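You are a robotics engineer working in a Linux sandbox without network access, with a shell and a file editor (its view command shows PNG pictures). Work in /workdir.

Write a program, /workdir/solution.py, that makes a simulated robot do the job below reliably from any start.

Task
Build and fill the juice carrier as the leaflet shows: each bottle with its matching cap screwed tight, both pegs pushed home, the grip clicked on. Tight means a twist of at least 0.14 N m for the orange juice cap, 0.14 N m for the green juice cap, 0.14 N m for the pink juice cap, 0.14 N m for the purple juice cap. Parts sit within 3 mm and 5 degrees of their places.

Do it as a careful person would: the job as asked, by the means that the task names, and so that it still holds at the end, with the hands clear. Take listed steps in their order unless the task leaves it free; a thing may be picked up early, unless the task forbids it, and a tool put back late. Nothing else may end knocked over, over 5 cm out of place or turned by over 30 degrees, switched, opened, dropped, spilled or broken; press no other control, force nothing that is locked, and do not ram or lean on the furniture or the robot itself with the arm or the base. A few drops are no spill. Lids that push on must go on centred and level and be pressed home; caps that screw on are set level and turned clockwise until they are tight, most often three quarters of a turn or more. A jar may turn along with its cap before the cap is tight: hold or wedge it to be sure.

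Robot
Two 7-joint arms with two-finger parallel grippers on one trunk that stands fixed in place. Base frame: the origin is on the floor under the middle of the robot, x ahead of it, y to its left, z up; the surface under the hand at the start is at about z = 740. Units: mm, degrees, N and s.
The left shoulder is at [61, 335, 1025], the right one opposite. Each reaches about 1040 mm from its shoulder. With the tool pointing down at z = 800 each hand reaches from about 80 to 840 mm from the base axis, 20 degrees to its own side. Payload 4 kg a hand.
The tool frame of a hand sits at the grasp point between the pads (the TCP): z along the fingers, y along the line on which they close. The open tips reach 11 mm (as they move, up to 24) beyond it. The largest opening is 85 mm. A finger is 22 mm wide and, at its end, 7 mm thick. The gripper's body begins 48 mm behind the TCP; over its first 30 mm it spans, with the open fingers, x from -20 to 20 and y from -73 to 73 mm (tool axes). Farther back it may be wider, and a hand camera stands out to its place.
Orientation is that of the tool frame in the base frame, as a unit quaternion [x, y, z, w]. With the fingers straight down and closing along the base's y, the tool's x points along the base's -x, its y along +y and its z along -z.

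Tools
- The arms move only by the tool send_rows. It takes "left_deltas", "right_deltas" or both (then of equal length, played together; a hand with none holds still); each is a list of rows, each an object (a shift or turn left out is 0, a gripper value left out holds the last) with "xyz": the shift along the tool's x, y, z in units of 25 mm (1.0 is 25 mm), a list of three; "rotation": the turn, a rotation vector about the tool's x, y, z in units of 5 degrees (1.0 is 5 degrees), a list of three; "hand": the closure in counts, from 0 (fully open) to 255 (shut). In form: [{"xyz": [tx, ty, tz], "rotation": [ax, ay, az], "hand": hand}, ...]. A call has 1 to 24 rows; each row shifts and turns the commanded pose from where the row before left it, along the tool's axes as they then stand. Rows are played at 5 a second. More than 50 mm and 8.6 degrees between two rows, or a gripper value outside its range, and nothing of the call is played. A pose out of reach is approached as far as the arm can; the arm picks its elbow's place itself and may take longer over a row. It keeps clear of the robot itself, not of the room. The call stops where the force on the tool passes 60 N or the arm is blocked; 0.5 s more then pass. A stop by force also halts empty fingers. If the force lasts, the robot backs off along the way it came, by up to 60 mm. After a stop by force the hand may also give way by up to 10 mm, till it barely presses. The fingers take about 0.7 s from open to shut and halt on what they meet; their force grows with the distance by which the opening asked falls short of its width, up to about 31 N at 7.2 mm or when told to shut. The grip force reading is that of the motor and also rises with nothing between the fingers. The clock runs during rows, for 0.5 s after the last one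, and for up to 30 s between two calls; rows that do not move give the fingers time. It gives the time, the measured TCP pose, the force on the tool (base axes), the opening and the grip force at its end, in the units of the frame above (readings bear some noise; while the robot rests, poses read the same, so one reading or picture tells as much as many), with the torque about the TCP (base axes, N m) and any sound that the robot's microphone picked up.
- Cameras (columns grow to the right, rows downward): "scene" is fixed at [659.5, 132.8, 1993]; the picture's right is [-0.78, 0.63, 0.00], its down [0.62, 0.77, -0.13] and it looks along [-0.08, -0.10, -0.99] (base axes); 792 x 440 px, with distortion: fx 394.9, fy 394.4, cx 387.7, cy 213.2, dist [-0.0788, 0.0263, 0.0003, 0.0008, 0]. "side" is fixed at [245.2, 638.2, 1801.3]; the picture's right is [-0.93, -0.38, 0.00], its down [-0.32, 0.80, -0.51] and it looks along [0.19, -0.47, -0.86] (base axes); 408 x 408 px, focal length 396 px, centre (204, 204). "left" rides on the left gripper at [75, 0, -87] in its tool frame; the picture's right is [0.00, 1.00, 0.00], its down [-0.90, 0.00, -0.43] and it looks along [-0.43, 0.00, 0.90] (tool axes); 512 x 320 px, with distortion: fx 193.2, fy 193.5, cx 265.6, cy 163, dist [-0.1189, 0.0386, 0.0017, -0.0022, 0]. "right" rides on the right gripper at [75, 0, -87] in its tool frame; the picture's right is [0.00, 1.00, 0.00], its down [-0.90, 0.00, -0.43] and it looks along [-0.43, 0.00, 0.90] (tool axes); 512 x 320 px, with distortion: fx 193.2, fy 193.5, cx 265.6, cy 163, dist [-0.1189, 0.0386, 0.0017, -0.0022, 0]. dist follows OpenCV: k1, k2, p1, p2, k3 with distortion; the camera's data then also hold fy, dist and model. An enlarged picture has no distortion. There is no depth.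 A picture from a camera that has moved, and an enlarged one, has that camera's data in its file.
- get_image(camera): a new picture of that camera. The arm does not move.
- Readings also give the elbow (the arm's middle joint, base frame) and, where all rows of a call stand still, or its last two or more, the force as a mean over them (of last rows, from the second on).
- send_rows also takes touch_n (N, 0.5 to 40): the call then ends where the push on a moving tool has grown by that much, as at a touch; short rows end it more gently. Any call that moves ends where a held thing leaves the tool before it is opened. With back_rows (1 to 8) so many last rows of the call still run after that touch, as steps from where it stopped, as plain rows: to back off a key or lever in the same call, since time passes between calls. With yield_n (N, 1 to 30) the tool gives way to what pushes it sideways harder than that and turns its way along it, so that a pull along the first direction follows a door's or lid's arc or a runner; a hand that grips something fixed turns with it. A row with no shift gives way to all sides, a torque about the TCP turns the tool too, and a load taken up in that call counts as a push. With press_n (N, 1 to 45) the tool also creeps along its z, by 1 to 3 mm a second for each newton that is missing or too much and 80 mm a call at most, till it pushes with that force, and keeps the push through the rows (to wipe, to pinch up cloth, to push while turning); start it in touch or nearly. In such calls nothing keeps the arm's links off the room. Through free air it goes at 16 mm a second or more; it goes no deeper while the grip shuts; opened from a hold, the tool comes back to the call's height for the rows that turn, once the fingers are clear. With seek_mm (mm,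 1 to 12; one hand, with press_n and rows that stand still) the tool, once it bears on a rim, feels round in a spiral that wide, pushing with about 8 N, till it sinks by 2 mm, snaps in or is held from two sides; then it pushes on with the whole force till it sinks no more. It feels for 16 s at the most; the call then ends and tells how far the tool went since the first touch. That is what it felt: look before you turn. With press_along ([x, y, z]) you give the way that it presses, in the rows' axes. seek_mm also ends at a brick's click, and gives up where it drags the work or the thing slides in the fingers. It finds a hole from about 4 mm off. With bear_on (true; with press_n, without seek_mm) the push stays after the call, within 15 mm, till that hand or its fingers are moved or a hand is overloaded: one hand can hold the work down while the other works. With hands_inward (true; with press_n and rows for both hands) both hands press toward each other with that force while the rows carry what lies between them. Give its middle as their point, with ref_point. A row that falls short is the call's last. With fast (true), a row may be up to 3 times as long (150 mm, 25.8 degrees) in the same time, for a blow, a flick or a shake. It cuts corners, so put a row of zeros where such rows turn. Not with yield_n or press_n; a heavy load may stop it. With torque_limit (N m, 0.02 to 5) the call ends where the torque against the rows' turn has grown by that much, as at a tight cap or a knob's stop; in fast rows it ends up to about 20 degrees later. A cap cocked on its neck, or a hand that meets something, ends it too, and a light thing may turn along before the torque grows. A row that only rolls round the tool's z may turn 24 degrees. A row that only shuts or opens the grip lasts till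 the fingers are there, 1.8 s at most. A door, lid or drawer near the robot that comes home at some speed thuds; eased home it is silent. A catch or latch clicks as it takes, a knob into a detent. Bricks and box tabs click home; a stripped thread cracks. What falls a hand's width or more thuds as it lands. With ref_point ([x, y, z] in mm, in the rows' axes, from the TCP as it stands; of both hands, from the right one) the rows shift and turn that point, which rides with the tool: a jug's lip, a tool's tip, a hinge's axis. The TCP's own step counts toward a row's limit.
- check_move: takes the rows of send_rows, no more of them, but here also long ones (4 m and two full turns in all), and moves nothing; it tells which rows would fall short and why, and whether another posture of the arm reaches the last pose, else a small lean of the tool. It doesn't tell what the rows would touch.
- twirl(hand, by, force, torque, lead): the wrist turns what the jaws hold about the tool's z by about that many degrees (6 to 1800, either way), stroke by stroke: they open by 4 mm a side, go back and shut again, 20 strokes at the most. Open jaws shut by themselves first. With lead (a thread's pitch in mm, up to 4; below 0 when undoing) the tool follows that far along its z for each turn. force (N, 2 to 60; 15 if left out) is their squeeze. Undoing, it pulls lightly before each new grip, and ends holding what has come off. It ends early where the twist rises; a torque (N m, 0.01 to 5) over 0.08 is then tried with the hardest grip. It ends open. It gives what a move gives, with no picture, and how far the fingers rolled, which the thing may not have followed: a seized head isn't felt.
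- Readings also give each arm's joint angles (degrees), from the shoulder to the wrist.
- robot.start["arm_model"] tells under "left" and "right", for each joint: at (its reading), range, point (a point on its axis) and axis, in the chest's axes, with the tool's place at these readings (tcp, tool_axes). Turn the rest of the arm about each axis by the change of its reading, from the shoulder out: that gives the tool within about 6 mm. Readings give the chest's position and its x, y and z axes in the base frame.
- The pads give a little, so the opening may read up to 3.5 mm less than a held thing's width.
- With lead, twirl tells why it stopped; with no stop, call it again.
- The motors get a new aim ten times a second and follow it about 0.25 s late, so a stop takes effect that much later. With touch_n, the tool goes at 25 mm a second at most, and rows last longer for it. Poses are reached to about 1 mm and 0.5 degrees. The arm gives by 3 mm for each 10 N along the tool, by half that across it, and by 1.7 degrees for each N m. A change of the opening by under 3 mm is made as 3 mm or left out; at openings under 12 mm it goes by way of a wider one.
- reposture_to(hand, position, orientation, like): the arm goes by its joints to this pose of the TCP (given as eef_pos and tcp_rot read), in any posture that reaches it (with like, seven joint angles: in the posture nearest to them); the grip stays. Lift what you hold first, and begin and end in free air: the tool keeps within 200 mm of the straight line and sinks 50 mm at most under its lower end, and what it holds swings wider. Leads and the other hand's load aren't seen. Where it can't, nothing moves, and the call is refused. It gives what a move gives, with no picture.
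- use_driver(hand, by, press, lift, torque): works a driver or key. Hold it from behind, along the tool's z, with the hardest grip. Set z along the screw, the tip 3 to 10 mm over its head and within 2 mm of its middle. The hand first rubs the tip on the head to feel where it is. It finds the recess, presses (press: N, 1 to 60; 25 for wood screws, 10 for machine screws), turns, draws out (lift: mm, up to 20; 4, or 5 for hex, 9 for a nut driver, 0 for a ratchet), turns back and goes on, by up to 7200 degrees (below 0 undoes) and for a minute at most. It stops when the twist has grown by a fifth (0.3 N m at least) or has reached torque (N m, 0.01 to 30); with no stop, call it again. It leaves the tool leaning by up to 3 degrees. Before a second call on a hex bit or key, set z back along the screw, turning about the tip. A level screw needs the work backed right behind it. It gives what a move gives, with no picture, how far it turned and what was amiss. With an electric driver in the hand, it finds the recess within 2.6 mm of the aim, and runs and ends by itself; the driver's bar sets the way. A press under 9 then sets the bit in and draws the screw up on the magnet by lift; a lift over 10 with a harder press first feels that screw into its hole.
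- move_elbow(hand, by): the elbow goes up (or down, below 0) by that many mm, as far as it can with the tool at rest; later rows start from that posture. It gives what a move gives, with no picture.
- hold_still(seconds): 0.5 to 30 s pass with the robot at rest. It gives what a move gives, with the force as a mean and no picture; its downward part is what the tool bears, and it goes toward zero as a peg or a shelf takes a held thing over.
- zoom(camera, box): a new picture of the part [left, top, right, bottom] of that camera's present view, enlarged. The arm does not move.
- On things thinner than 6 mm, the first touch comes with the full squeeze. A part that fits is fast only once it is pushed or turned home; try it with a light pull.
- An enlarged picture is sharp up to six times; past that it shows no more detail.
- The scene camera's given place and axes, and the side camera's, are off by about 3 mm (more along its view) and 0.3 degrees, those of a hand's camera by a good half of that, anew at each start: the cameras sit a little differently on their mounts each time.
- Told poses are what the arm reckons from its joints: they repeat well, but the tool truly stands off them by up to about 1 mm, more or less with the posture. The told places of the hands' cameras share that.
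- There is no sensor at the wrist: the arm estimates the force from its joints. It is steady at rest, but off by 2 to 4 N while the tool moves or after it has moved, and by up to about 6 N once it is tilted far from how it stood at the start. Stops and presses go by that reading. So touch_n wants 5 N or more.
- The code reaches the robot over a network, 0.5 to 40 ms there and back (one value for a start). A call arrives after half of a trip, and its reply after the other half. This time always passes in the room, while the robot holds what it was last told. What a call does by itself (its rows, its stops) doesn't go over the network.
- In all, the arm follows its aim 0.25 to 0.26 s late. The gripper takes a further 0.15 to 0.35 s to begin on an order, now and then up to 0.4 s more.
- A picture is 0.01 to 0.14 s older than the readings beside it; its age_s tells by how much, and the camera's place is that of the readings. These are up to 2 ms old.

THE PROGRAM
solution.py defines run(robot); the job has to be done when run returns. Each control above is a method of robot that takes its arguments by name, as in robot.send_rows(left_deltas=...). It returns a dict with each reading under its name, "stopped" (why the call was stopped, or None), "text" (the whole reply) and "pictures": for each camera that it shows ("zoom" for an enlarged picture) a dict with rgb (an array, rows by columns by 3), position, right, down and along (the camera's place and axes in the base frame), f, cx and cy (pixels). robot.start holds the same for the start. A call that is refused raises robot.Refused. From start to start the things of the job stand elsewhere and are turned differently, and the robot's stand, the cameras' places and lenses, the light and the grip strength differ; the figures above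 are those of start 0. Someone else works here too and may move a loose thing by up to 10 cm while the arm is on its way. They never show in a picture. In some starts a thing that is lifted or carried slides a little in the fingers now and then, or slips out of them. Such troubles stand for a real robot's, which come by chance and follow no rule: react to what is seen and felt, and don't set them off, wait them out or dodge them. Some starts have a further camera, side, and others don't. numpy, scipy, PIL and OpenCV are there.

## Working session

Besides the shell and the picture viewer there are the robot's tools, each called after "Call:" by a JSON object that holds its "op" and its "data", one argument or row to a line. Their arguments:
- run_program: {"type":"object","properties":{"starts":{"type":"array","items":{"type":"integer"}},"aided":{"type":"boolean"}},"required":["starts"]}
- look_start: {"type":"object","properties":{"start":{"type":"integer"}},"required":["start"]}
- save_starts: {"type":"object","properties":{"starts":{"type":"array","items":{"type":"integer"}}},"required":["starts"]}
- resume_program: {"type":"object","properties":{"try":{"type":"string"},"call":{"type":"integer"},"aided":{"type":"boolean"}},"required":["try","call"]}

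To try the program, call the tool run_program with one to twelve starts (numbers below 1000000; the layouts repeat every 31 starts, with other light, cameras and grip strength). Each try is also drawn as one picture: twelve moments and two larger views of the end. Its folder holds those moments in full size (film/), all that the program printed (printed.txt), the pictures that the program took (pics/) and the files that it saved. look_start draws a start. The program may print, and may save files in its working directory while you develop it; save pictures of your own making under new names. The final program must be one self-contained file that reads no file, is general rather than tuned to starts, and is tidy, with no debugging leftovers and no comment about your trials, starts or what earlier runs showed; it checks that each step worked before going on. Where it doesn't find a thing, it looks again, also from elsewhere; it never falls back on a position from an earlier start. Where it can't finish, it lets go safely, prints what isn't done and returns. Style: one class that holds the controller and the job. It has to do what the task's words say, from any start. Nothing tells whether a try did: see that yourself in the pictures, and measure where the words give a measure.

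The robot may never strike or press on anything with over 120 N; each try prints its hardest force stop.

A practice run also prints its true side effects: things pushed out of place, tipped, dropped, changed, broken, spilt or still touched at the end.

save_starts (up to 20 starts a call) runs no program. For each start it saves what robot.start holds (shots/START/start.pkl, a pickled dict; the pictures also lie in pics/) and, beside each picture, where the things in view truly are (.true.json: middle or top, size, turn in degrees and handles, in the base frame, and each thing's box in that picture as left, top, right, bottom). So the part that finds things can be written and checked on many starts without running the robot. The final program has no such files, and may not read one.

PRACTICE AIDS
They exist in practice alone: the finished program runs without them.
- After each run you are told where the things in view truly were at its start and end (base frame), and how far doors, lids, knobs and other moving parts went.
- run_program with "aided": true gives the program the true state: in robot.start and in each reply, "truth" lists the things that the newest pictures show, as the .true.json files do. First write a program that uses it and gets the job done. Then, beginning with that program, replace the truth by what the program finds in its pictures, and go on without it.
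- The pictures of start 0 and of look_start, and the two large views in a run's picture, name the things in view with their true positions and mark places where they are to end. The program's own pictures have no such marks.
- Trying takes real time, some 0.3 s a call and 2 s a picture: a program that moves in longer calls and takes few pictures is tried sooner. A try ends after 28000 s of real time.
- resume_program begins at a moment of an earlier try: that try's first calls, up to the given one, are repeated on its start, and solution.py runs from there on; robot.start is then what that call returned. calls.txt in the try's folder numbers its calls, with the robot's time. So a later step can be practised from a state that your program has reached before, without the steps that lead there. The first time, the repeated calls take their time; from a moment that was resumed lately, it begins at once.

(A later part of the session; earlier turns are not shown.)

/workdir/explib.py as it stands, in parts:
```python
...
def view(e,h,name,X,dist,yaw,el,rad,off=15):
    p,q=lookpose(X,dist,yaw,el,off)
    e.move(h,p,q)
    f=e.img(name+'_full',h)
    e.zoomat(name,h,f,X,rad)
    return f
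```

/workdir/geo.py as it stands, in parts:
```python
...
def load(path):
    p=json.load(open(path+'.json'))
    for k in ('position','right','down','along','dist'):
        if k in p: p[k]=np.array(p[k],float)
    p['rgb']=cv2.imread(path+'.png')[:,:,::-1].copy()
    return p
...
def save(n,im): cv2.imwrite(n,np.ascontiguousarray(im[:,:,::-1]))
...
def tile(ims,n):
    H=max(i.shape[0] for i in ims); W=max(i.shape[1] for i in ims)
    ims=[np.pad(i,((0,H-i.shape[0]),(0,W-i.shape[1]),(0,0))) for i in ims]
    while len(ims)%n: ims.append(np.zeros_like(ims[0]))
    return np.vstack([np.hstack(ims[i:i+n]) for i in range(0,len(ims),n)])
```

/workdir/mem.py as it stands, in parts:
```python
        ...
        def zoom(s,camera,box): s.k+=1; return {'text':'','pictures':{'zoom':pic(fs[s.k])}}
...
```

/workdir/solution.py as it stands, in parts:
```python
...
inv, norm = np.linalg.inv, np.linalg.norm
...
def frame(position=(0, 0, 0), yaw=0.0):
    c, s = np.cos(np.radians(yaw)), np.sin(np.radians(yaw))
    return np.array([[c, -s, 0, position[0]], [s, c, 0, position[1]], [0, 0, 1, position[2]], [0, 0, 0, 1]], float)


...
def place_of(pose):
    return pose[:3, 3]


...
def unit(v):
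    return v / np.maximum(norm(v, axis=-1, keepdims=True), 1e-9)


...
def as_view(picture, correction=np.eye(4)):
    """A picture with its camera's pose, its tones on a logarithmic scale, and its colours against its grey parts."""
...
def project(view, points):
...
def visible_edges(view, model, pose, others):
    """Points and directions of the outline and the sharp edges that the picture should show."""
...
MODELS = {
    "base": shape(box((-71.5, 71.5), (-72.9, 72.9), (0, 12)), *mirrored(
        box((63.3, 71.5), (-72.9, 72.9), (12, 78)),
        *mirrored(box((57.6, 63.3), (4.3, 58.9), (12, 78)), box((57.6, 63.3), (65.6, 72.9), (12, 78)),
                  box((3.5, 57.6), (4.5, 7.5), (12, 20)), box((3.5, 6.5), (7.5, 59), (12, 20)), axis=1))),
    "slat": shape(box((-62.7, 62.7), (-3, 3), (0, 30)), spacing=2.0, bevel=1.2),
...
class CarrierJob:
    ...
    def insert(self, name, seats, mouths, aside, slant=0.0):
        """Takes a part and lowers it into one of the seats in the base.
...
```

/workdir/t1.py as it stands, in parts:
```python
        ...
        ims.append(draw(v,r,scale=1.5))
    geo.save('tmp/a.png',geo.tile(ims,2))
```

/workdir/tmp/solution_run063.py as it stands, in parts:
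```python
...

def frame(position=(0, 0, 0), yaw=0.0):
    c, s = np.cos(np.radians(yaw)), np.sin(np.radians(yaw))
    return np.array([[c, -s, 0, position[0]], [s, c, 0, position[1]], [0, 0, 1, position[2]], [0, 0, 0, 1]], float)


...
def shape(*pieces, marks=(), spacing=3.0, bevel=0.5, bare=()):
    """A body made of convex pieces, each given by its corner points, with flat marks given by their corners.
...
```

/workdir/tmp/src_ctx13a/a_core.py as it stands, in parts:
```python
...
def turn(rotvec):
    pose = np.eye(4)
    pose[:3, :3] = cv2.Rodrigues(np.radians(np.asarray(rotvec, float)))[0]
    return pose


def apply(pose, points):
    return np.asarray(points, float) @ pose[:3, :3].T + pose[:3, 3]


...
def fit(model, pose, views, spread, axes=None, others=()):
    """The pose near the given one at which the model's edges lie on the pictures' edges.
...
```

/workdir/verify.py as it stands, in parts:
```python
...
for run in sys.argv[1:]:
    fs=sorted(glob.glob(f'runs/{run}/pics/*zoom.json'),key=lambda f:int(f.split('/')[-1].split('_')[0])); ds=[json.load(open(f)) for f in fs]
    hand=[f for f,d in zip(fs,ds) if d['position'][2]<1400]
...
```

View /workdir/runs/064_start97071/film.png

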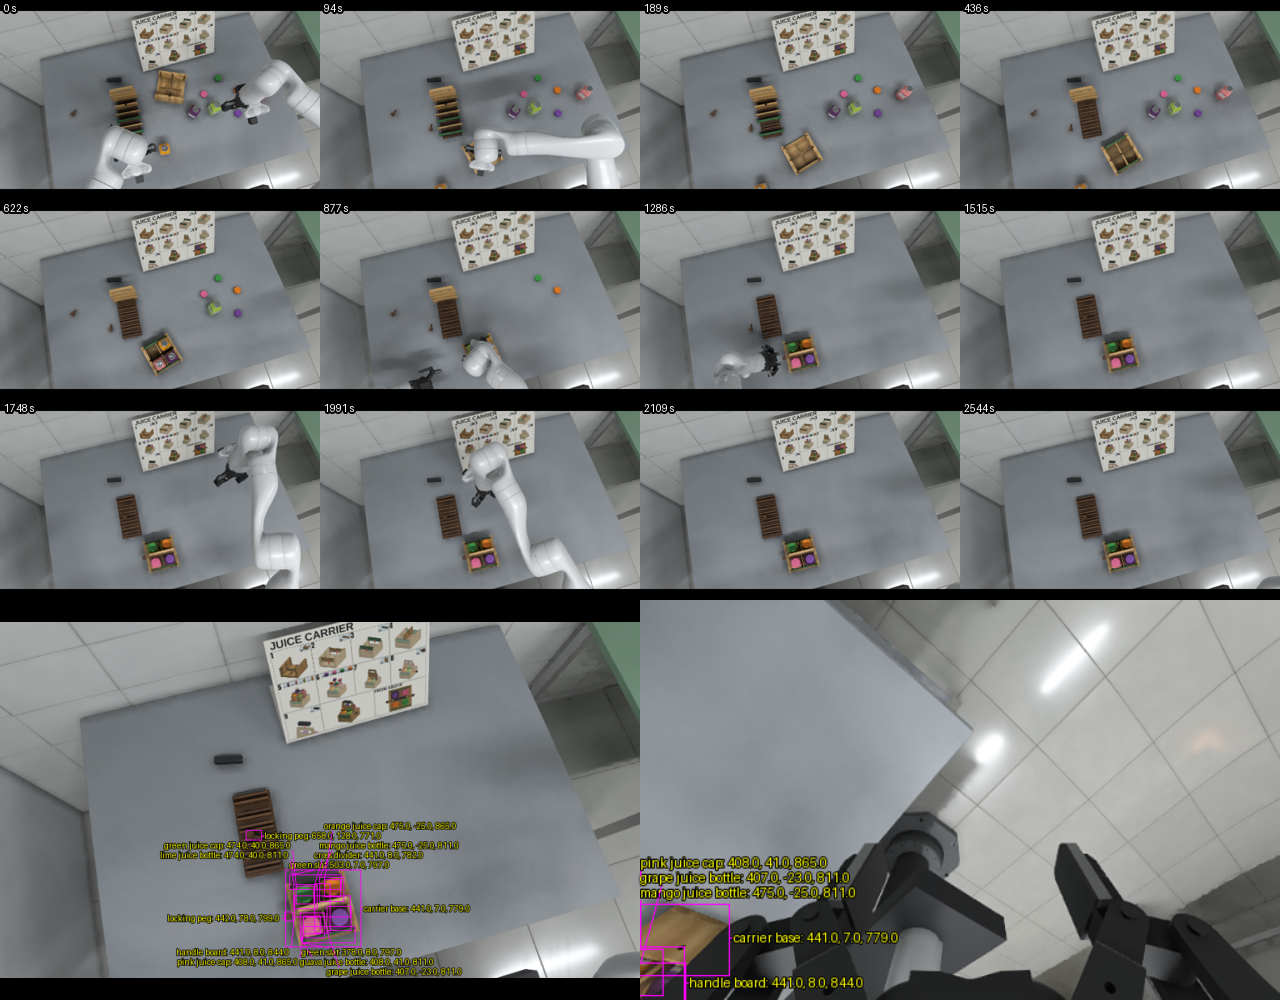

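```bash
cd /workdir && sed -n 395,651p src/d_arm.py
```

```text
    def raised(self, hand, pose):
        return within_reach(hand, frame(((1140 if self.held[hand] else 1090) - pose[2, 3]) * Z) @ pose, True)

    def unwind(self, hand):
        """Rises into free air and ends there in an easy posture, with the tool pointing down."""
        self.slide(hand, self.raised(hand, self.aim[hand]))
        x, y, z = place_of(self.aim[hand])
        self.reposture(hand, self.raised(hand, upright_tool(hand, (max(x, 300), y, z))))

    def prepare(self, hand, goal):
        """Brings the arm into a posture from which plain moves lead to the goal."""
        joints, best = np.array(self.reading[f"{hand}_joint angles"]), posture(hand, self.tool(hand))
        if joints[1] < 0 or np.abs(joints - best).max() > 100 or is_level(self.aim[hand]):
            self.unwind(hand)
        if is_level(goal):
            self.travel(hand, self.raised(hand, upright_tool(hand, place_of(goal) - 100 * goal[:3, 2])))
            self.reposture(hand, self.raised(hand, goal))

    def reach(self, hand, goal, gap=85):
        """Takes the empty hand to a pose, with the other one out of the way."""
        self.park(OTHER[hand])
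        self.prepare(hand, goal)
        self.travel(hand, within_reach(hand, goal), gap)

    def park(self, hand):
        """Takes the hand out to its own side, out of the other's way and out of the pictures."""
        if hand in self.at_work:
            rest = upright_tool(hand, (260, 730 * SIDE[hand], 1000))
            self.prepare(hand, rest)
            self.travel(hand, rest, None if self.held[hand] else 85)
            self.at_work.remove(hand)

    def park_both(self):
        """The hand that came last leaves first. If it cannot, the other one goes first the next time."""
        self.at_work.reverse()
        for hand in list(self.at_work):
            self.park(hand)

    # -------------------------------------------------------------- looking

    def picture(self, camera, points=None, margin=12.0):
        """A new picture, enlarged to the points with that margin (mm) round them."""
        lens = dict(self.lens[camera])
        if camera in SIDE:
            lens["pose"] = self.tool(camera) @ self.mount[camera]
        size = np.array(lens["rgb"].shape[1::-1])
        picture = None
        if points is not None:
            uv = project(lens, np.vstack([points + margin * d for d in np.r_[np.eye(3), -np.eye(3)]]))
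            low, high = uv.min(0).clip(0, size), uv.max(0).clip(0, size)
            finest = lens["f"] / (3.2 * norm(points.mean(0) - place_of(lens["pose"])))
            half = size / 2 * max(((high - low) / size).max(), finest, 1 / 5)
            if half[0] < 0.45 * size[0]:
                middle = ((low + high) / 2).clip(half, size - half)
                corners = np.r_[middle - half, middle + half].round().astype(int).tolist()
                picture = self.call("zoom", camera=camera, box=corners)["pictures"]["zoom"]
        picture = picture or self.call("get_image", camera=camera)["pictures"][camera]
        if camera not in SIDE:
            return as_view(picture)
        tool, error = self.tool(camera), self.mount_error[camera]
        view = as_view(picture, np.eye(4) if error is None else tool @ error @ inv(tool))
        view["covers"] = [(gripper_body(round(self.gap(camera)), 16), tool), self.gripper(OTHER[camera])]
        return view

    def vantage(self, hand, points, worth, subject=None, later=()):
        """The pose from which that hand's camera best sees the points. worth rates (0 to 1) the directions to it.

        The pose leaves room for the other hand to turn, where it is and at the later poses.
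        """
        middle, other = points.mean(0), OTHER[hand]
        covers, busy = [*self.bodies(subject), self.gripper(other)], [self.aim[other], *later]
        swept = [(self.gripper(other)[0], pose @ frame(yaw=yaw)) for pose in busy for yaw in range(0, 360, 60)]
        obstacles, best = skins([*self.bodies(), *swept])[::3], (np.inf, None)
        tools = [frame(middle) @ sight for sight in SIGHTS]
        eyes = [place_of(tool @ self.mount[hand]) for tool in tools]
        costs = [self.effort(hand, tool) + 15 * (1 - worth(unit(eye - middle))) for tool, eye in zip(tools, eyes)]
        for cost, tool, eye in sorted(zip(costs, tools, eyes), key=rank):
            if cost >= best[0]:
                break
            way = poses_between(hand, self.aim[hand], tool)
            pairs = [(tool, pose) for pose in later] + [(pose, busy[0]) for pose in (frame(80 * Z) @ tool, *way[::-3])]
            if (all(arms_apart({hand: own, other: pose}) > 230 for own, pose in pairs)
                    and self.clearance(tool, 85, obstacles) >= 25):
                cost += 15 * (1 - unhidden(points, eye, covers).mean()) + len(way) / 10
                best = min(best, (cost, tool), key=rank)
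        return best[1]

    def overview(self):
        """A sharp view of the whole table, pieced together from enlarged pictures of the scene camera."""
        self.park_both()
        whole = self.picture("scene")
        size = np.array(whole["rgb"].shape[1::-1])
        tile = size * min(1, 1.25 * whole["f"] / (whole["pose"][2, 3] - self.table))
        uv = project(whole, box(np.arange(300, 1000, 25), np.arange(-680, 700, 25), (self.table, self.table + 80)))
        uv = uv[(uv > 0).all(1) & (uv < size).all(1)]
        low, high = np.minimum(uv.min(0), size - tile), np.maximum(uv.max(0) - tile, 0)
        counts = np.ceil((high - low).clip(0) / (0.92 * tile)).astype(int) + 1
        for corner in itertools.product(*[np.linspace(low[k], high[k], counts[k]) for k in (0, 1)]):
            inside = ((uv > corner) & (uv < corner + tile)).all(1)
            left, top, right, bottom = corners = np.r_[corner, corner + tile].astype(int).tolist()
            tones = whole["tones"][top:bottom, left:right]
            if inside.any() and (corner not in self.tiles or norm(tones - self.tiles[corner][0], axis=2).max() > 0.2):
                picture = self.call("zoom", camera="scene", box=corners)["pictures"]["zoom"]
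                self.tiles[corner] = tones.copy(), as_camera(picture)
        view = top_view([whole, *[view for _, view in self.tiles.values()]], (200, -800), (1250, 800), self.table, 1.25)
        return view if self.scene_error is None else {**view, "pose": self.scene_error @ view["pose"]}

    def find(self, view, name, least, anywhere=True):
        """Looks for a thing where it was, or anywhere in the picture. Returns whether it was found with that merit."""
        old, group = self.things.get(name), self.group(name)
        parts = [(model_of(other), paint_of(other), np.eye(4) if other == name else inv(old) @ self.things[other])
                 for other in group]
        rest = {**view, "vacant": view["vacant"].copy()}
        for other, pose in self.things.items():
            if other != name and sort_of(other) == sort_of(name):
                blank_out(rest, model_of(other), pose)
        pose, merit = settle(rest, parts, old, old, 8, 3) if self.is_known(name) else (None, -1)
        if anywhere and (pose is None or (old[2, 3] < self.table + 9 and not self.has_fallen(name))):
            elsewhere = search(rest, parts, frame(self.table * Z), yaws_of(name if len(group) == 1 else "rack"))
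            pose, merit = elsewhere if elsewhere[1] > merit + 0.1 else (pose, merit)
        self.found(name, view, pose, merit, anywhere)
        if merit < max(least, 0.45 if name == "grip" else 0):          # shadows have the grip's colour
            return False
        if old is not None and "bottle" not in map(kind_of, group[1:]):
            period = SYMMETRY[kind_of(name)]
            pose = about(place_of(pose), frame(yaw=period * round(yaw_of(old @ inv(pose)) / period))) @ pose
        if old is None or norm(place_of(pose) - place_of(old)) > 6 or norm(rotvec_of(inv(old) @ pose)) > 15:
            self.note(name, pose)
        for model, _, place in parts:
            blank_out(view, model, pose @ place)
        return True

    def survey(self, wanted):
        """Finds everything on the table anew, as things may have been moved. The wanted thing has to be found."""
        view = self.overview()
        changed = self.last_tones is not None and norm(view["tones"] - self.last_tones, axis=2) > 0.2
        if not self.astray:
            self.last_tones = view["tones"]
        names = [name for name in KIT if name not in (*self.built, *self.racked, *self.astray, *self.loads())]
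        for name in [name for name in names if not self.find(view, name, 0.55, anywhere=False)]:
            self.find(view, name, 0.25)
        for name in ("base", "rack", *self.astray, wanted):
            if not self.is_known(name) and name not in self.loads():
                least = 0.55 if name in self.astray else 0.25
                if not (name in self.astray and self.hunt(name, view, changed) or self.find(view, name, least)):
                    self.look_around(name, least)
                self.astray.pop(name, None)

    def likely_spots(self, name, radius, top, changed):
        """Where a fallen part may be: at patches of its colour and under where it was, low or on what stands there."""
        mass = cv2.GaussianBlur(paint_map(top, paint_of(name)) * (top["vacant"] + changed) / 255, (0, 0), radius / 4)
        spots = []
        while len(spots) < 3 and mass.max() > 0.08:
            peak = cv2.minMaxLoc(mass)[3]
            cv2.circle(mass, peak, int(radius + 30), 0, -1)
            spots += filter(in_work_area, [point_under(top, peak, self.table + 20)])
        last, points = apply(self.astray[name], model_of(name)["middle"]), self.obstacles()
        spots.insert(1, np.r_[last[:2], self.table + 40])
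        for spot in spots[:2]:
            perch = points[norm((points - spot)[:, :2], axis=1) < 20 + radius / 4, 2].max(initial=0)
            if self.table + 50 < perch < last[2] + radius:
                spots.insert(0, np.r_[spot[:2], perch])
        return spots

    def hunt(self, name, top, changed):
        """Searches for a part that may have fallen, however it lies. Returns whether it was found."""
        model, paint = model_of(name), paint_of(name)
        radius = norm(model["bounds"][1] - model["middle"])
        seats = [self.pose("base") @ seat for seat in self.bound_for.get(name, ())]
        for spot in self.likely_spots(name, radius, top, changed):
            views = self.views_round(spot, radius + 45)
            for view, other in itertools.product(views, self.things):
                if paint_of(other) == paint:
                    blank_out(view, model_of(other), self.things[other])
            result = len(views) > 1 and locate(model, paint, views, spot, self.bodies(), self.table, seats)
            self.hunted(name, views, spot, result)
            if result and result["merit"] > 0.08 * max(result["count"], 100):
                pose = rolled_right(model, views, result["pose"], self.bodies()) if name == "grip" else result["pose"]
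                pose = at_rest(model, pose, self.table)
                if name.startswith("green slat") and not reads_upright(views, pose):
                    pose = pose @ about(model["middle"], turn(180 * X))
                self.things[name] = max(same_poses(name, pose), key=lambda pose: pose[2, 2])
                if self.is_on_neck(name):
                    self.things[name] = frame(place_of(pose))
                return True
        return False

    def views_round(self, spot, radius):
        """Pictures of a place from three sides, other ones each time, by the hand that is nearer to it."""
        hand, views, rays = "left" if spot[1] > 0 else "right", [], []
        first = unit(np.r_[self.rng.uniform(-0.7, 0.7, 2), 1])

        def worth(ray):
            return np.prod(np.linalg.svd([*rays, ray])[1]) if rays else ray @ first

        self.park(OTHER[hand])
        for _ in range(3):
            tool = self.vantage(hand, spot + ring(radius / 2, 10), worth)
            if tool is not None:
                self.reach(hand, tool)
                views.append(self.picture(hand, spot[None], radius))
                rays.append(unit(place_of(views[-1]["pose"]) - spot))
        return views

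    def look_around(self, name, least):
        """Searches for a thing that the scene camera does not show with the hands' cameras."""
        likely = "right" if kind_of(name) in ("cap", "bottle") else "left"
        for hand in (likely, OTHER[likely]):
            for x, y, twist in ((650, 330, 0), (450, 400, 90), (450, 150, -90), (650, 60, 0), (600, 560, 0)):
                self.reach(hand, upright_tool(hand, (x, y * SIDE[hand], 1030), twist))
                view = self.picture(hand)
                for model, pose in self.bodies(*self.group(name)) + view["covers"]:
                    blank_out(view, model, pose, 4)
                if self.find(view, name, least):
                    return
        raise Setback(f"the {name} is nowhere to be seen")

    def corners(self, *names):
        return np.vstack([apply(self.pose(name), model_of(name)["corners"]) for name in names])

    def refine(self, name, views, shift, angle):
        """Fits a standing thing to pictures, up to about that shift and turn from where it is thought to be."""
        model, near = model_of(name), np.array([shift, shift, 0.7, 0.05, 0.05, angle])
        result = fit_twice(model, self.pose(name), views, near, near * (3, 3, 1, 1, 1, 2),
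                           frame(apply(self.pose(name), model["middle"])), self.bodies(name))
        result["share"] = paint_share(views[0], model, paint_of(name), result["pose"], self.bodies(name))
        self.seen(name, views, result)
        return result

    def calibrate(self, hand):
        """Finds how the hand's camera sits on its mount, from views of the base from all round."""
        shots, self.mount_error[hand] = [], None
        for twist, height in ((-100, 170), (0, 215), (100, 170)):
            place = place_of(self.pose("base")) + height * Z
            self.reach(hand, upright_tool(hand, place, twist))
            view = self.picture(hand, self.corners("base"))
            rough = self.refine("base", [view], 4, 2)
            result = fit(MODELS["base"], rough["pose"], [view], (1, 1, 1, 0.4, 0.4, 0.4), view["pose"])
            self.seen("base", [view], result)
            if result["support"] < 0.35:
                raise Setback("the base is not where it should be")
            shots.append((self.tool(hand), *result["matches"][0]))
        base, camera = self.pose("base"), frame(place_of(self.mount[hand]))

        def unpack(v):
            return moved(np.eye(4), camera, v[:6]), base @ frame(v[6:9], v[9])

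        def residuals(v):
            error, pose = unpack(v)
            parts = [np.r_[v[:6], v[8]] / (2, 2, 2, 0.3, 0.3, 0.3, 1)]
            for tool, view, points, uv, normal, weight in shots:
                shown = project({**view, "pose": tool @ error @ inv(tool) @ view["pose"]}, apply(pose, points))
                parts.append(((shown - uv) * normal).sum(1) * np.sqrt(weight))
            return np.concatenate(parts)

        solution = least_squares(residuals, np.zeros(10))
        self.mount_error[hand], self.things["base"] = unpack(solution.x)
```

```bash
cd /workdir && cat > tmp/pegviews.py <<'EOF'
import sys,glob,json,numpy as np,cv2
run='runs/064_start97071'; P=np.array([658.,128,771])
fs=sorted(glob.glob(f'{run}/pics/*zoom.json'),key=lambda f:int(f.split('/')[-1].split('_')[0]))
T={int(l.split()[0]):float(l.split()[1]) for l in open(f'{run}/calls.txt')}
ims=[]
for f in fs:
    n=int(f.split('/')[-1].split('_')[0])
    if T.get(n,0)<1250: continue
    d=json.load(open(f)); v=P-np.array(d['position']); z=v@np.array(d['along'])
    u=np.array([d['cx']+d['f']*(v@np.array(d['right']))/z,d['cy']+d['f']*(v@np.array(d['down']))/z])
    im=cv2.imread(f[:-4]+'png')
    if z>0 and (u>0).all() and (u<im.shape[1::-1]).all():
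        s=d['f']/z; M=np.array([[2/s,0,105-2/s*u[0]],[0,2/s,105-2/s*u[1]]])
        o=cv2.warpAffine(im,M,(210,210),flags=cv2.INTER_CUBIC); o=np.clip(o*1.6,0,255).astype(np.uint8); cv2.putText(o,f"{n} {T[n]:.0f} {s:.1f}",(2,14),0,0.45,(0,255,255),1); ims.append(o); print(n,end=' ')
ims=ims[:24]
while len(ims)%6: ims.append(0*ims[0])
cv2.imwrite('tmp/a.png',np.vstack([np.hstack(ims[i:i+6]) for i in range(0,len(ims),6)]))
EOF
python3 tmp/pegviews.py
```

```text
598 606 607 608 609 650 651 652 655 665 666 667 668 671 673 675 678 680 682 711 713 715 717 719 721 751 753 756 758 760 763 793 795 798 800 802 805 836 838 841 845 847 878 880 882 887 889 919 921 923 927 929 959 962 964 966 968 970 999 1001 1003 1005 1007 1010 1037 1040 1042 1045 1047 1049 1051 
```

View /workdir/tmp/a.png

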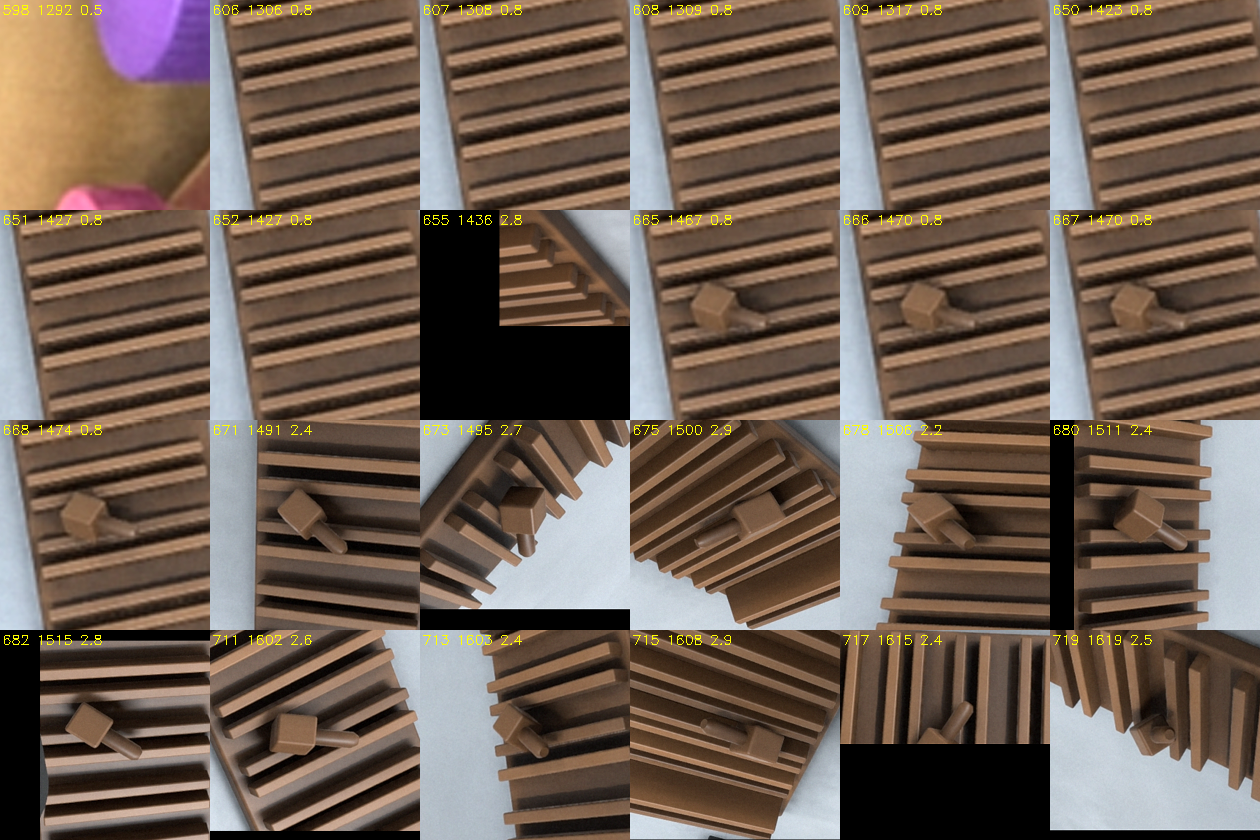

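```bash
cd /workdir; cat t16.py; sed -n '/def route/,/def raised/p' src/d_arm.py; cat src/z4.py
```

```text
import pickle,glob,numpy as np,cv2,geo
from solution import *
import solution as S
np.set_printoptions(precision=2,suppress=True,linewidth=200)
def revive(v):
    w=as_view({k:x for k,x in v.items() if k not in ('pose','grippers')}); w['pose']=v['pose']
    w['covers']=[(gripper_body(*a),t) for a,t in v.get('grippers',[])]
    return w
def load(f):
    d=pickle.load(open(f,'rb')); v=d['view'] if 'view' in d else d['views'][0]
    w=revive(v)
    hand=min(SIDE,key=lambda h:norm(place_of(d['tools'][h])-place_of(w['pose'])))
    w['covers']=w['covers'] or [(gripper_body(round(d['gaps'][hand]),16),d['tools'][hand])]
    return d,w,hand
    def route(self, hand, goal, gap):
        """A way to the goal that suits the arm and keeps clear of everything. A load is kept low."""
        start, load = self.aim[hand], self.held[hand]
        points = np.vstack([self.obstacles(load and load[0])[::3], skins([self.gripper(OTHER[hand])])])
        ends = [(self.clearance(pose, gap, points, load), place_of(pose)) for pose in (start, goal)]
        way, floor = (place_of(goal) - place_of(start)) * (1, 1, 0), min(start[2, 3], goal[2, 3])
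        track = np.array([tool_numbers(hand, pose) for pose in poses_between(hand, start, goal, 30)[:-1]])
        if not len(track):
            return [goal, goal]
        arch = np.sin(np.linspace(0, np.pi, len(track) + 2))[1:-1, None]

        def lifted(pose, height):
            return within_reach(hand, frame((height - pose[2, 3]) * Z) @ pose, norm(way) > 250)

        def lowest(pose):
            margin = min(22, *[free - 2 + 0.3 * norm((place - place_of(pose))[:2]) for free, place in ends])
            heights = np.arange(floor if load else pose[2, 3], 1300, 15)
            return next((z for z in heights if self.clearance(lifted(pose, z), gap, points, load) >= margin), 1300)

        def option(bow, righting):
            """Cost and corners of a way that bows aside, and on which the tool's lean lessens by that share."""
            numbers = track + arch * (bow * np.r_[np.cross(Z, way), 0, 0, 0] - righting * track * (0, 0, 0, 1, 1, 0))
            poses = [tool_pose(row) for row in numbers]
            heights = np.array([start[2, 3], *[lowest(pose) for pose in poses], goal[2, 3]])
            heights[1:-1] = np.max([heights[:-2], heights[1:-1], heights[2:]], 0)
            heights = np.minimum(np.maximum.accumulate(heights), np.maximum.accumulate(heights[::-1])[::-1])[1:-1]
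            first, last = [within_reach(hand, frame(max(0, z - pose[2, 3]) * Z) @ pose)
                           for pose, z in ((start, heights[0]), (goal, heights[-1]))]
            corners = [first, first, *[lifted(pose, z) for pose, z in zip(poses, heights)], last, last, goal, goal]
            worst = min(30, max(strain(hand, pose) for pose in corners))
            cost = (heights.mean() - floor) * (1 if load else 0.2) + 5 * max(0, heights.max() - 1150)
            return cost + 25 * max(0, worst - 2), corners

        least, corners = np.inf, None
        bows = (0, 0.2, -0.2, 0.4, -0.4, 0.6, -0.6) if norm(way) > 150 else (0,)
        rightings = (0,) if is_level(start) or is_level(goal) else (0, 1)
        ways = [(60 * abs(bow) + 30 * righting, bow, righting) for bow in bows for righting in rightings]
        for extra, bow, righting in sorted(ways):
            cost, found = option(bow, righting) if extra < least else (np.inf, None)
            if cost + extra < least:
                least, corners = cost + extra, found
        return sum([poses_between(hand, a, b) for a, b in zip([start, *corners], corners)], [])

    def travel(self, hand, goal, gap=None):
        """Goes to the goal round everything. Where the arm falls short, it tries once more from a fresh posture."""
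        if hand not in self.at_work:
            self.at_work.append(hand)
        for fresh in (False, True):
            if fresh:
                self.unwind(hand)
            if self.follow(hand, self.route(hand, goal, max(self.gap(hand), gap or 0)), gap):
                return
            if self.reading["stopped"]:
                break
            if norm(place_of(goal - self.aim[hand])) < 12 and self.slide(hand, goal):
                return
            if is_level(goal):
                break
        self.missed[hand].append(goal)
        raise Setback(f"the {hand} hand did not get to its goal")

    def effort(self, hand, tool):
        """The strain of a pose, and more for each time that the hand failed to get to one like it or to grip there."""
        return strain(hand, tool) + 12 * sum(
            norm(place_of(pose - tool)) < 130 and norm(rotvec_of(inv(pose) @ tool)) < 25 for pose in self.missed[hand])

    def reposture(self, hand, goal):
        """Goes by the joints to a pose in free air, or near it, and so ends with the elbow up and the wrist unwound."""
        for shift in ((0, 0, 0), (0, 0, 60), (0, 100, 0), (80, 0, 0), (-80, 60, 30), (0, 220, 60), (60, -100, 100)):
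            near = within_reach(hand, frame(np.multiply(shift, (1, SIDE[hand], 1))) @ goal)
            try:
                self.call("reposture_to", hand=hand, like=posture(hand, near).tolist(),
                          position=place_of(near).tolist(),
                          orientation=Rotation.from_matrix(near[:3, :3]).as_quat().tolist())
            except self.robot.Refused:
                continue
            self.reset_aim(hand)
            self.check_hold(hand)
            return
        raise Setback(f"the {hand} arm finds no way into another posture")

    def raised(self, hand, pose):


FAULTS = {
    55743: {"handle": ("drop", 0, 0, 0), "orange bottle": ("drop", 0, 0, 6), "pink bottle": ("drop", 0, 0, 0), "green slat 1": ("drop", 0, 0, -5)},
    56891: {"handle": ("drop", 0, 0, -10), "divider": ("drop", 0, 0, -10), "plain slat 1": ("drop", 0, 0, -10), "peg 1": ("mouth",)},
    52299: {"plain slat 2": ("drop", 0, 0, 0), "orange bottle": ("drop", 0, 0, 0), "orange cap": ("drop", 0, 0, 4), "peg 1": ("mouth",)},
    54595: {"plain slat 1": ("drop", 0, 0, 4), "green slat 2": ("drop", 0, 0, 0), "divider": ("drop", 0, 0, 0), "purple bottle": ("drop", 0, 0, 4),
            "green bottle": ("drop", 0, 0, 0), "peg 2": ("mouth",), "grip": ("drop", 0, 0, 3)},
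}

class Faulty(Dev):
    def fault(self, hand, *kinds):
        plan = FAULTS.get(int(os.getcwd().split("start")[-1]), {})
        name = self.held[hand] and self.held[hand][0]
        if name in plan and plan[name][0] in kinds:
            log("## FAULT", name, plan[name])
            return plan.pop(name)

    def release(self, hand, back):
        self.set_gap(hand, self.gap(hand) + 12)
        self.slide(hand, self.aim[hand] @ frame(-back * Z), 10)
        self.set_gap(hand, 0)
        self.check_hold(hand)

    def ease_in(self, hand, start, depth, radius):
        fault = self.fault(hand, "drop")
        if fault:
            tool = frame(fault[3] * Z) @ start @ inv(self.held[hand][1]) @ frame((-fault[1], fault[2], 0))
            self.slide(hand, tool, 10)
            self.release(hand, 22)
        return super().ease_in(hand, start, depth, radius)

    def feed(self, hand, goal, mouths):
        fault = self.fault(hand, "tilt")
        if fault:
            name, held = self.held[hand]
            self.held[hand] = name, about(apply(held, 7 * Z), turn(fault[1] * Y)) @ held
        return super().feed(hand, goal, mouths)

    def squeeze(self, hand, home):
        if self.fault(hand, "mouth"): self.release(hand, 30)
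        return super().squeeze(hand, home)

    def call(self, control, **a):
        before = self.tool(a["hand"]) if control == "twirl" else None
        r = super().call(control, **a)
        if control == "twirl":
            log("      from", place_of(before).round(1), "drift", place_of(self.tool(a["hand"]) - before).round(1), "gap", self.gap(a["hand"]))
        if control == "twirl" and a["by"] > 0:
            fault = self.fault(a["hand"], "screwed", "reject")
            if fault == ("reject",): r = {**r, "fingers rolled": 100}
            elif fault:
                self.reset_aim(a["hand"]); self.set_gap(a["hand"], 45); self.release(a["hand"], 18)
        return r


def run(robot):
    Faulty(robot).run()
```

```bash
cd /workdir && sed -n '/def pose(/,/def route/p' src/d_arm.py | head -150
```

```text
    def pose(self, name):
        for hand, load in self.held.items():
            if load and load[0] == name:
                return self.tool(hand) @ load[1]
        return self.things[name]

    def group(self, name):
        """The things that move as one with the named one."""
        if name == "base":
            return ["base", *self.built]
        return ["rack", *self.racked] if name in ("rack", *self.racked) else [name]

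    def note(self, name, pose):
        """Notes where a thing is. What stands in the base, or with it in the rack, goes along."""
        change = pose @ inv(self.things.setdefault(name, pose))
        for other in self.group(name):
            self.things[other] = change @ self.things[other]

    def loads(self):
        return [load[0] for load in self.held.values() if load]

    def is_known(self, name):
        return name in self.things and self.things[name][2, 3] > self.table - 50

    def has_fallen(self, name):
        return self.is_loose(name) and kind_of(name) in PINCH_LINES and self.pose(name)[2, 2] < 0.994

    def is_loose(self, name):
        return name in self.things and name not in ("base", *self.racked, *self.built)

    def is_on_neck(self, name):
        """Whether it is a cap that sits about level on its own bottle, and so may be screwed on."""
        bottle = name.replace("cap", "bottle")
        if kind_of(name) != "cap" or bottle not in self.built:
            return False
        pose = inv(self.pose(bottle)) @ self.pose(name)
        return norm(place_of(pose) - CAP_HEIGHT * Z) < 12 and pose[2, 2] > 0.94

    def lose(self, name):
        """Notes that a thing is no longer known to be where it was."""
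        if name != "base":
            self.astray[name] = self.pose(name)
        self.things.pop(name, None)
        self.built = [other for other in self.built if other != name]
        self.held = {hand: None if load and load[0] == name else load for hand, load in self.held.items()}

    def doubt(self, name):
        """Has a loose thing searched for anew, as it may have been knocked over."""
        if self.is_loose(name):
            self.lose(name)

    def bodies(self, *skipped):
        """Model and pose of everything in the room and in the hands, but for the named things."""
        return [(model_of(name), self.pose(name)) for name in (*self.things, *self.loads()) if name not in skipped]

    def gripper(self, hand):
        return gripper_body(round(self.gap(hand))), self.tool(hand)

    def obstacles(self, *skipped):
        return skins(self.bodies(*skipped))

    def clearance(self, tool, gap, points, load=None):
        """Free distance round the gripper, and round what it holds, at that pose."""
        local = apply(inv(tool), points)
        near = (np.abs(local[:, 0] - 24) < 110) & (np.abs(local[:, 1]) < 105) & (local[:, 2] < 56)
        result = min(30, lowest_point(tool, gap) - self.table + 8, box_distance(local[near], gripper_boxes(gap)))
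        if load:
            model, pose = model_of(load[0]), tool @ load[1]
            result = min(result, box_distance(apply(inv(pose), points), model["bounds"][None]),
                         apply(pose, model["corners"])[:, 2].min() - self.table + 8)
        return result

    def crowding(self, tool, width, opening, points):
        """The cost of coming to that pose with the fingers so far open, and of closing them to the width."""
        free = min(self.clearance(tool @ frame(-back * Z), opening, points) for back in (0, 20, 45, 85))
        return np.inf if free < 0.5 or lowest_point(tool, width) < self.table - 0.5 else 6 * max(0, 1 - free / 8) ** 2

    def route(self, hand, goal, gap):
```

```bash
cd /workdir && cat > tmp/q3lib.py <<'EOF'
import sys,time,json,os; sys.path.insert(0,'/workdir')
from t16 import *
import solution
run='runs/064_start97071'
def view_of(n):
    d=json.load(open(f'{run}/pics/{n:03d}_zoom.json')); d['rgb']=cv2.imread(f'{run}/pics/{n:03d}_zoom.png')[:,:,::-1].copy()
    return as_view(d)
SETS=[(671,673,675),(678,680,682),(711,713,715),(717,719,721),(751,753,756),(758,760,763),(793,795,798),(800,802,805),(836,838,841),(878,880,882),(919,921,923),(959,962,964),(999,1001,1003),(1037,1040,1042)]
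RACK=frame((717,115,740),-93)@frame((1.5,-1,0),0.5)
SPOT=np.array([660,130,760.])
EOF
cat > tmp/q3.py <<'EOF'
from q3lib import *
def strange_edges(view, bodies, scale):
    point, along = [np.vstack(rows) for rows in zip(*[visible_edges(view, model, pose, ()) for model, pose in bodies])]
    uv = project(view, point)
    way = unit(project(view, point + along) - uv) @ (1j, -1)
    slope = sum(part * cv2.Sobel(view["tones"][..., 0], -1, *order, scale=scale / 8) for part, order in ((1, (1, 0)), (1j, (0, 1))))
    v, u = np.nonzero(np.abs(slope) > TH)
    known, found = [np.c_[place / (5 * scale), K * np.cos(2 * np.angle(w)), K * np.sin(2 * np.angle(w))] for place, w in ((uv, way), (np.c_[u, v], slope[v, u]))]
    out = np.zeros(slope.shape, np.float32)
    out[v, u] = cKDTree(known).query(found)[0] > 1
    return out, np.abs(slope) > TH
TH,K=0.06,1.8
ims=[]
for n in (671,673,675,680,713,715):
    v=view_of(n); scale=v['f']/norm(SPOT-place_of(v['pose']))
    s,a=strange_edges(v,[(MODELS['rack'],RACK)],scale)
    im=np.clip(v['rgb']*1.5,0,255).astype(np.uint8); im[a]=im[a]//2+(0,0,90); im[s>0]=(255,255,0); ims.append(im)
print(ims[0].shape)
geo.save('tmp/a.png',geo.tile([cv2.resize(i,(512,320)) for i in ims],3))
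EOF
cd tmp && cd .. && PYTHONPATH=tmp python3 tmp/q3.py
```

```text
Traceback (most recent call last):
  File "/workdir/tmp/q3.py", line 1, in <module>
    from q3lib import *
  File "/workdir/tmp/q3lib.py", line 2, in <module>
    from t16 import *
  File "/workdir/t16.py", line 1, in <module>
    import pickle,glob,numpy as np,cv2,geo
ModuleNotFoundError: No module named 'cv2'
```

View /workdir/tmp/a.png

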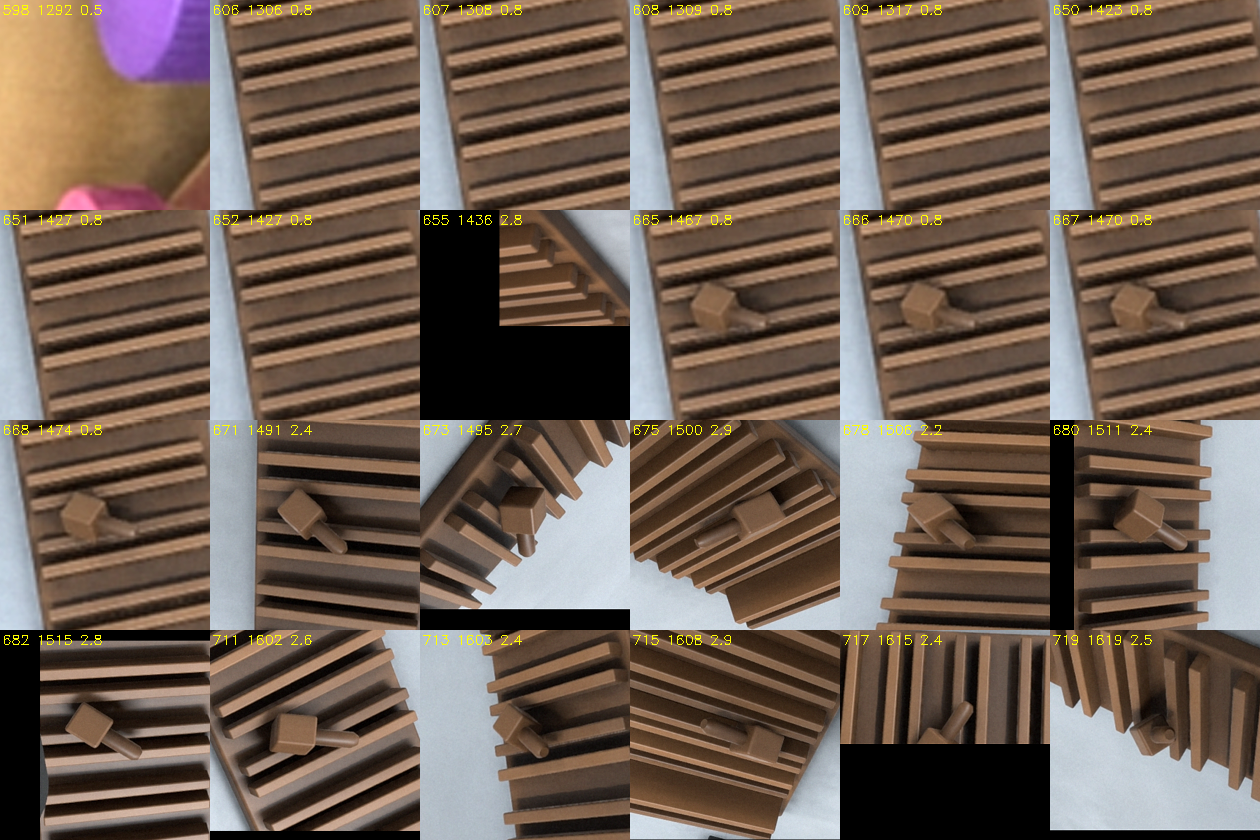

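```bash
cd /workdir && rm tmp/a.png; python3 tmp/q3.py
```

```text
(320, 512, 3)
```

View /workdir/tmp/a.png

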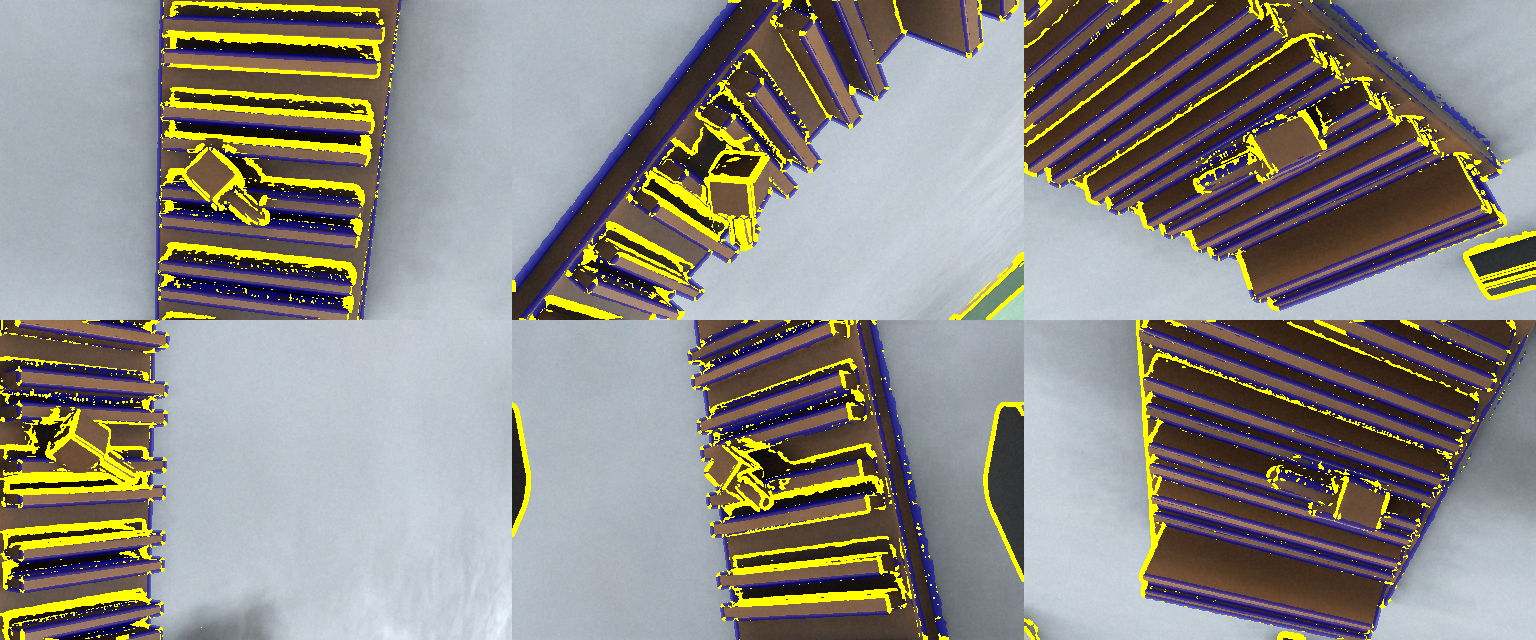

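```bash
cd /workdir && sed -n '/^def fit(/,$p' src/a_core.py | tail -32; sed -n 1,12p src/b_find.py; cat > tmp/q4.py <<'EOF'
import os
os.environ['OMP_NUM_THREADS']='1'; os.environ['OPENBLAS_NUM_THREADS']='1'
from q3lib import *
from multiprocessing import Pool
m=MODELS['peg']; others=[(MODELS['rack'],RACK)]
def one(ns):
    cv2.setNumThreads(1)
    views=[view_of(n) for n in ns]; t=time.time(); R=[]
    spot=np.array([661,133,768.])
    for yaw,roll in itertools.product(range(0,360,30),(0,30,60)):
        p=frame(spot,yaw)@turn(roll*X)@frame(-m['middle']); 
        for sh,an in ((6,12),(2,6)):
            r=fit(m,p,views,[sh]*3+[an]*3,p@frame(m['middle'])); p=r['pose']
        R.append((r['support'],r['count'],apply(p,m['middle']).round().astype(int).tolist(),p[:3,0].round(1).tolist()))
    R.sort(key=rank,reverse=True)
    return f"{ns} {time.time()-t:.0f}s\n"+"\n".join(f"   {a:.2f} {b} {c} {d}" for a,b,c,d in R[:5])
with Pool(2) as p:
    for s in p.imap(one,SETS[:4]): print(s)
EOF
python3 tmp/q4.py
```

```text
                flow = np.stack([project(view, apply(nudge, point)) - uv for nudge in nudges], 2) / 0.01
                parts.append((view, point, along, flow))
        if sum(len(part[1]) for part in parts) < 12:
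            return {"pose": pose, "support": 0.0, "weakest": 0.0, "count": 0, "matches": []}
        reach = int(min(70, 6 + 2.5 * scatter * max(norm(part[3], axis=(1, 2)).mean() for part in parts)))
        probes = [edge_profiles(view, point, along, reach) for view, point, along, _ in parts]
        flow = np.vstack([np.einsum("nk,nkj->nj", probe[1], part[3]) for probe, part in zip(probes, parts)])
        strength = np.vstack([probe[2] for probe in probes])
        step = best_step(flow, strength, state, scatter, rng) if scatter else np.zeros(6)
        for window in (2.0, 1.5, 1.0, 1.0, 1.0):
            found, worth = nearest_peaks(strength, flow @ step, window)
            weight = 0.5 * worth ** 2 / (1 + ((found - flow @ step) / (0.7 * window)) ** 2) ** 2
            step = np.linalg.solve(flow.T @ (flow * weight[:, None]) + np.eye(6), flow.T @ (weight * found) - state)
        state = state + step
    hit = (np.abs(found - flow @ step) < 1.0) & (worth > 0.25)
    cuts = np.cumsum([len(part[1]) for part in parts])[:-1]
    matches = [(part[0], apply(inv(now), part[1]), probe[0] + f[:, None] * probe[1], probe[1], w)
               for part, probe, f, w in zip(parts, probes, np.split(found, cuts), np.split(weight, cuts))]
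    weakest = min([some.mean() for some in np.split(hit, cuts) if len(some) > 25], default=hit.mean())
    return {"pose": moved(pose, axes, state * spread), "support": hit.mean(), "weakest": weakest, "count": len(hit),
            "matches": matches}


def fit_twice(model, pose, views, near, far, axes=None, others=(), rivals=()):
    """The fit with the near spread, unless one with the far spread is clearly better.

    Where the near fit is weak, the far one also starts from the rival poses.
    """
    near = fit(model, pose, views, near, axes, others)
    starts = [pose, *rivals] if near["support"] < 0.72 else [pose]
    far = max((fit(model, start, views, far, axes, others) for start in starts), key=operator.itemgetter("support"))
    return far if far["support"] > near["support"] + 0.12 else near


# ------------------------------------------------------------------ finding things

def in_work_area(place):
    return 270 < place[0] < 1060 and abs(place[1]) < 660


def top_view(views, low, high, level, scale):
    """Pictures from one place, redrawn as one that looks straight down on that part of the table."""
    eye = place_of(views[0]["pose"])
    x, y = np.meshgrid(*[np.arange(high[k] - 2 * scale, low[k], -4 * scale) for k in (0, 1)], indexing="ij")
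(671, 673, 675) 3s
   0.61 326 [657, 127, 771] [0.6, 0.8, -0.3]
   0.60 326 [657, 127, 771] [0.6, 0.8, -0.2]
   0.57 325 [657, 127, 770] [0.6, 0.8, -0.2]
   0.52 302 [670, 129, 765] [-0.7, 0.7, 0.3]
   0.51 322 [670, 129, 764] [-0.7, 0.7, 0.3]
(678, 680, 682) 3s
   0.70 299 [657, 127, 770] [0.6, 0.8, -0.3]
   0.69 299 [657, 127, 770] [0.6, 0.8, -0.3]
   0.69 299 [657, 127, 770] [0.6, 0.8, -0.3]
   0.66 296 [657, 127, 770] [0.6, 0.8, -0.3]
   0.47 323 [648, 130, 762] [-0.0, -1.0, 0.0]
(711, 713, 715) 3s
   0.54 331 [657, 128, 770] [0.6, 0.8, -0.2]
   0.52 332 [657, 128, 770] [0.6, 0.8, -0.2]
   0.42 325 [679, 128, 775] [-0.1, -1.0, 0.1]
   0.41 336 [670, 129, 764] [-0.7, 0.6, 0.4]
   0.41 351 [659, 133, 766] [0.7, 0.7, 0.0]
(717, 719, 721) 3s
   0.57 286 [656, 128, 772] [0.6, 0.7, -0.4]
   0.53 286 [657, 128, 771] [0.5, 0.8, -0.4]
   0.49 257 [657, 127, 766] [0.5, 0.9, -0.0]
   0.48 236 [647, 130, 760] [0.1, 1.0, -0.0]
   0.47 239 [650, 135, 758] [0.1, 1.0, 0.0]
```

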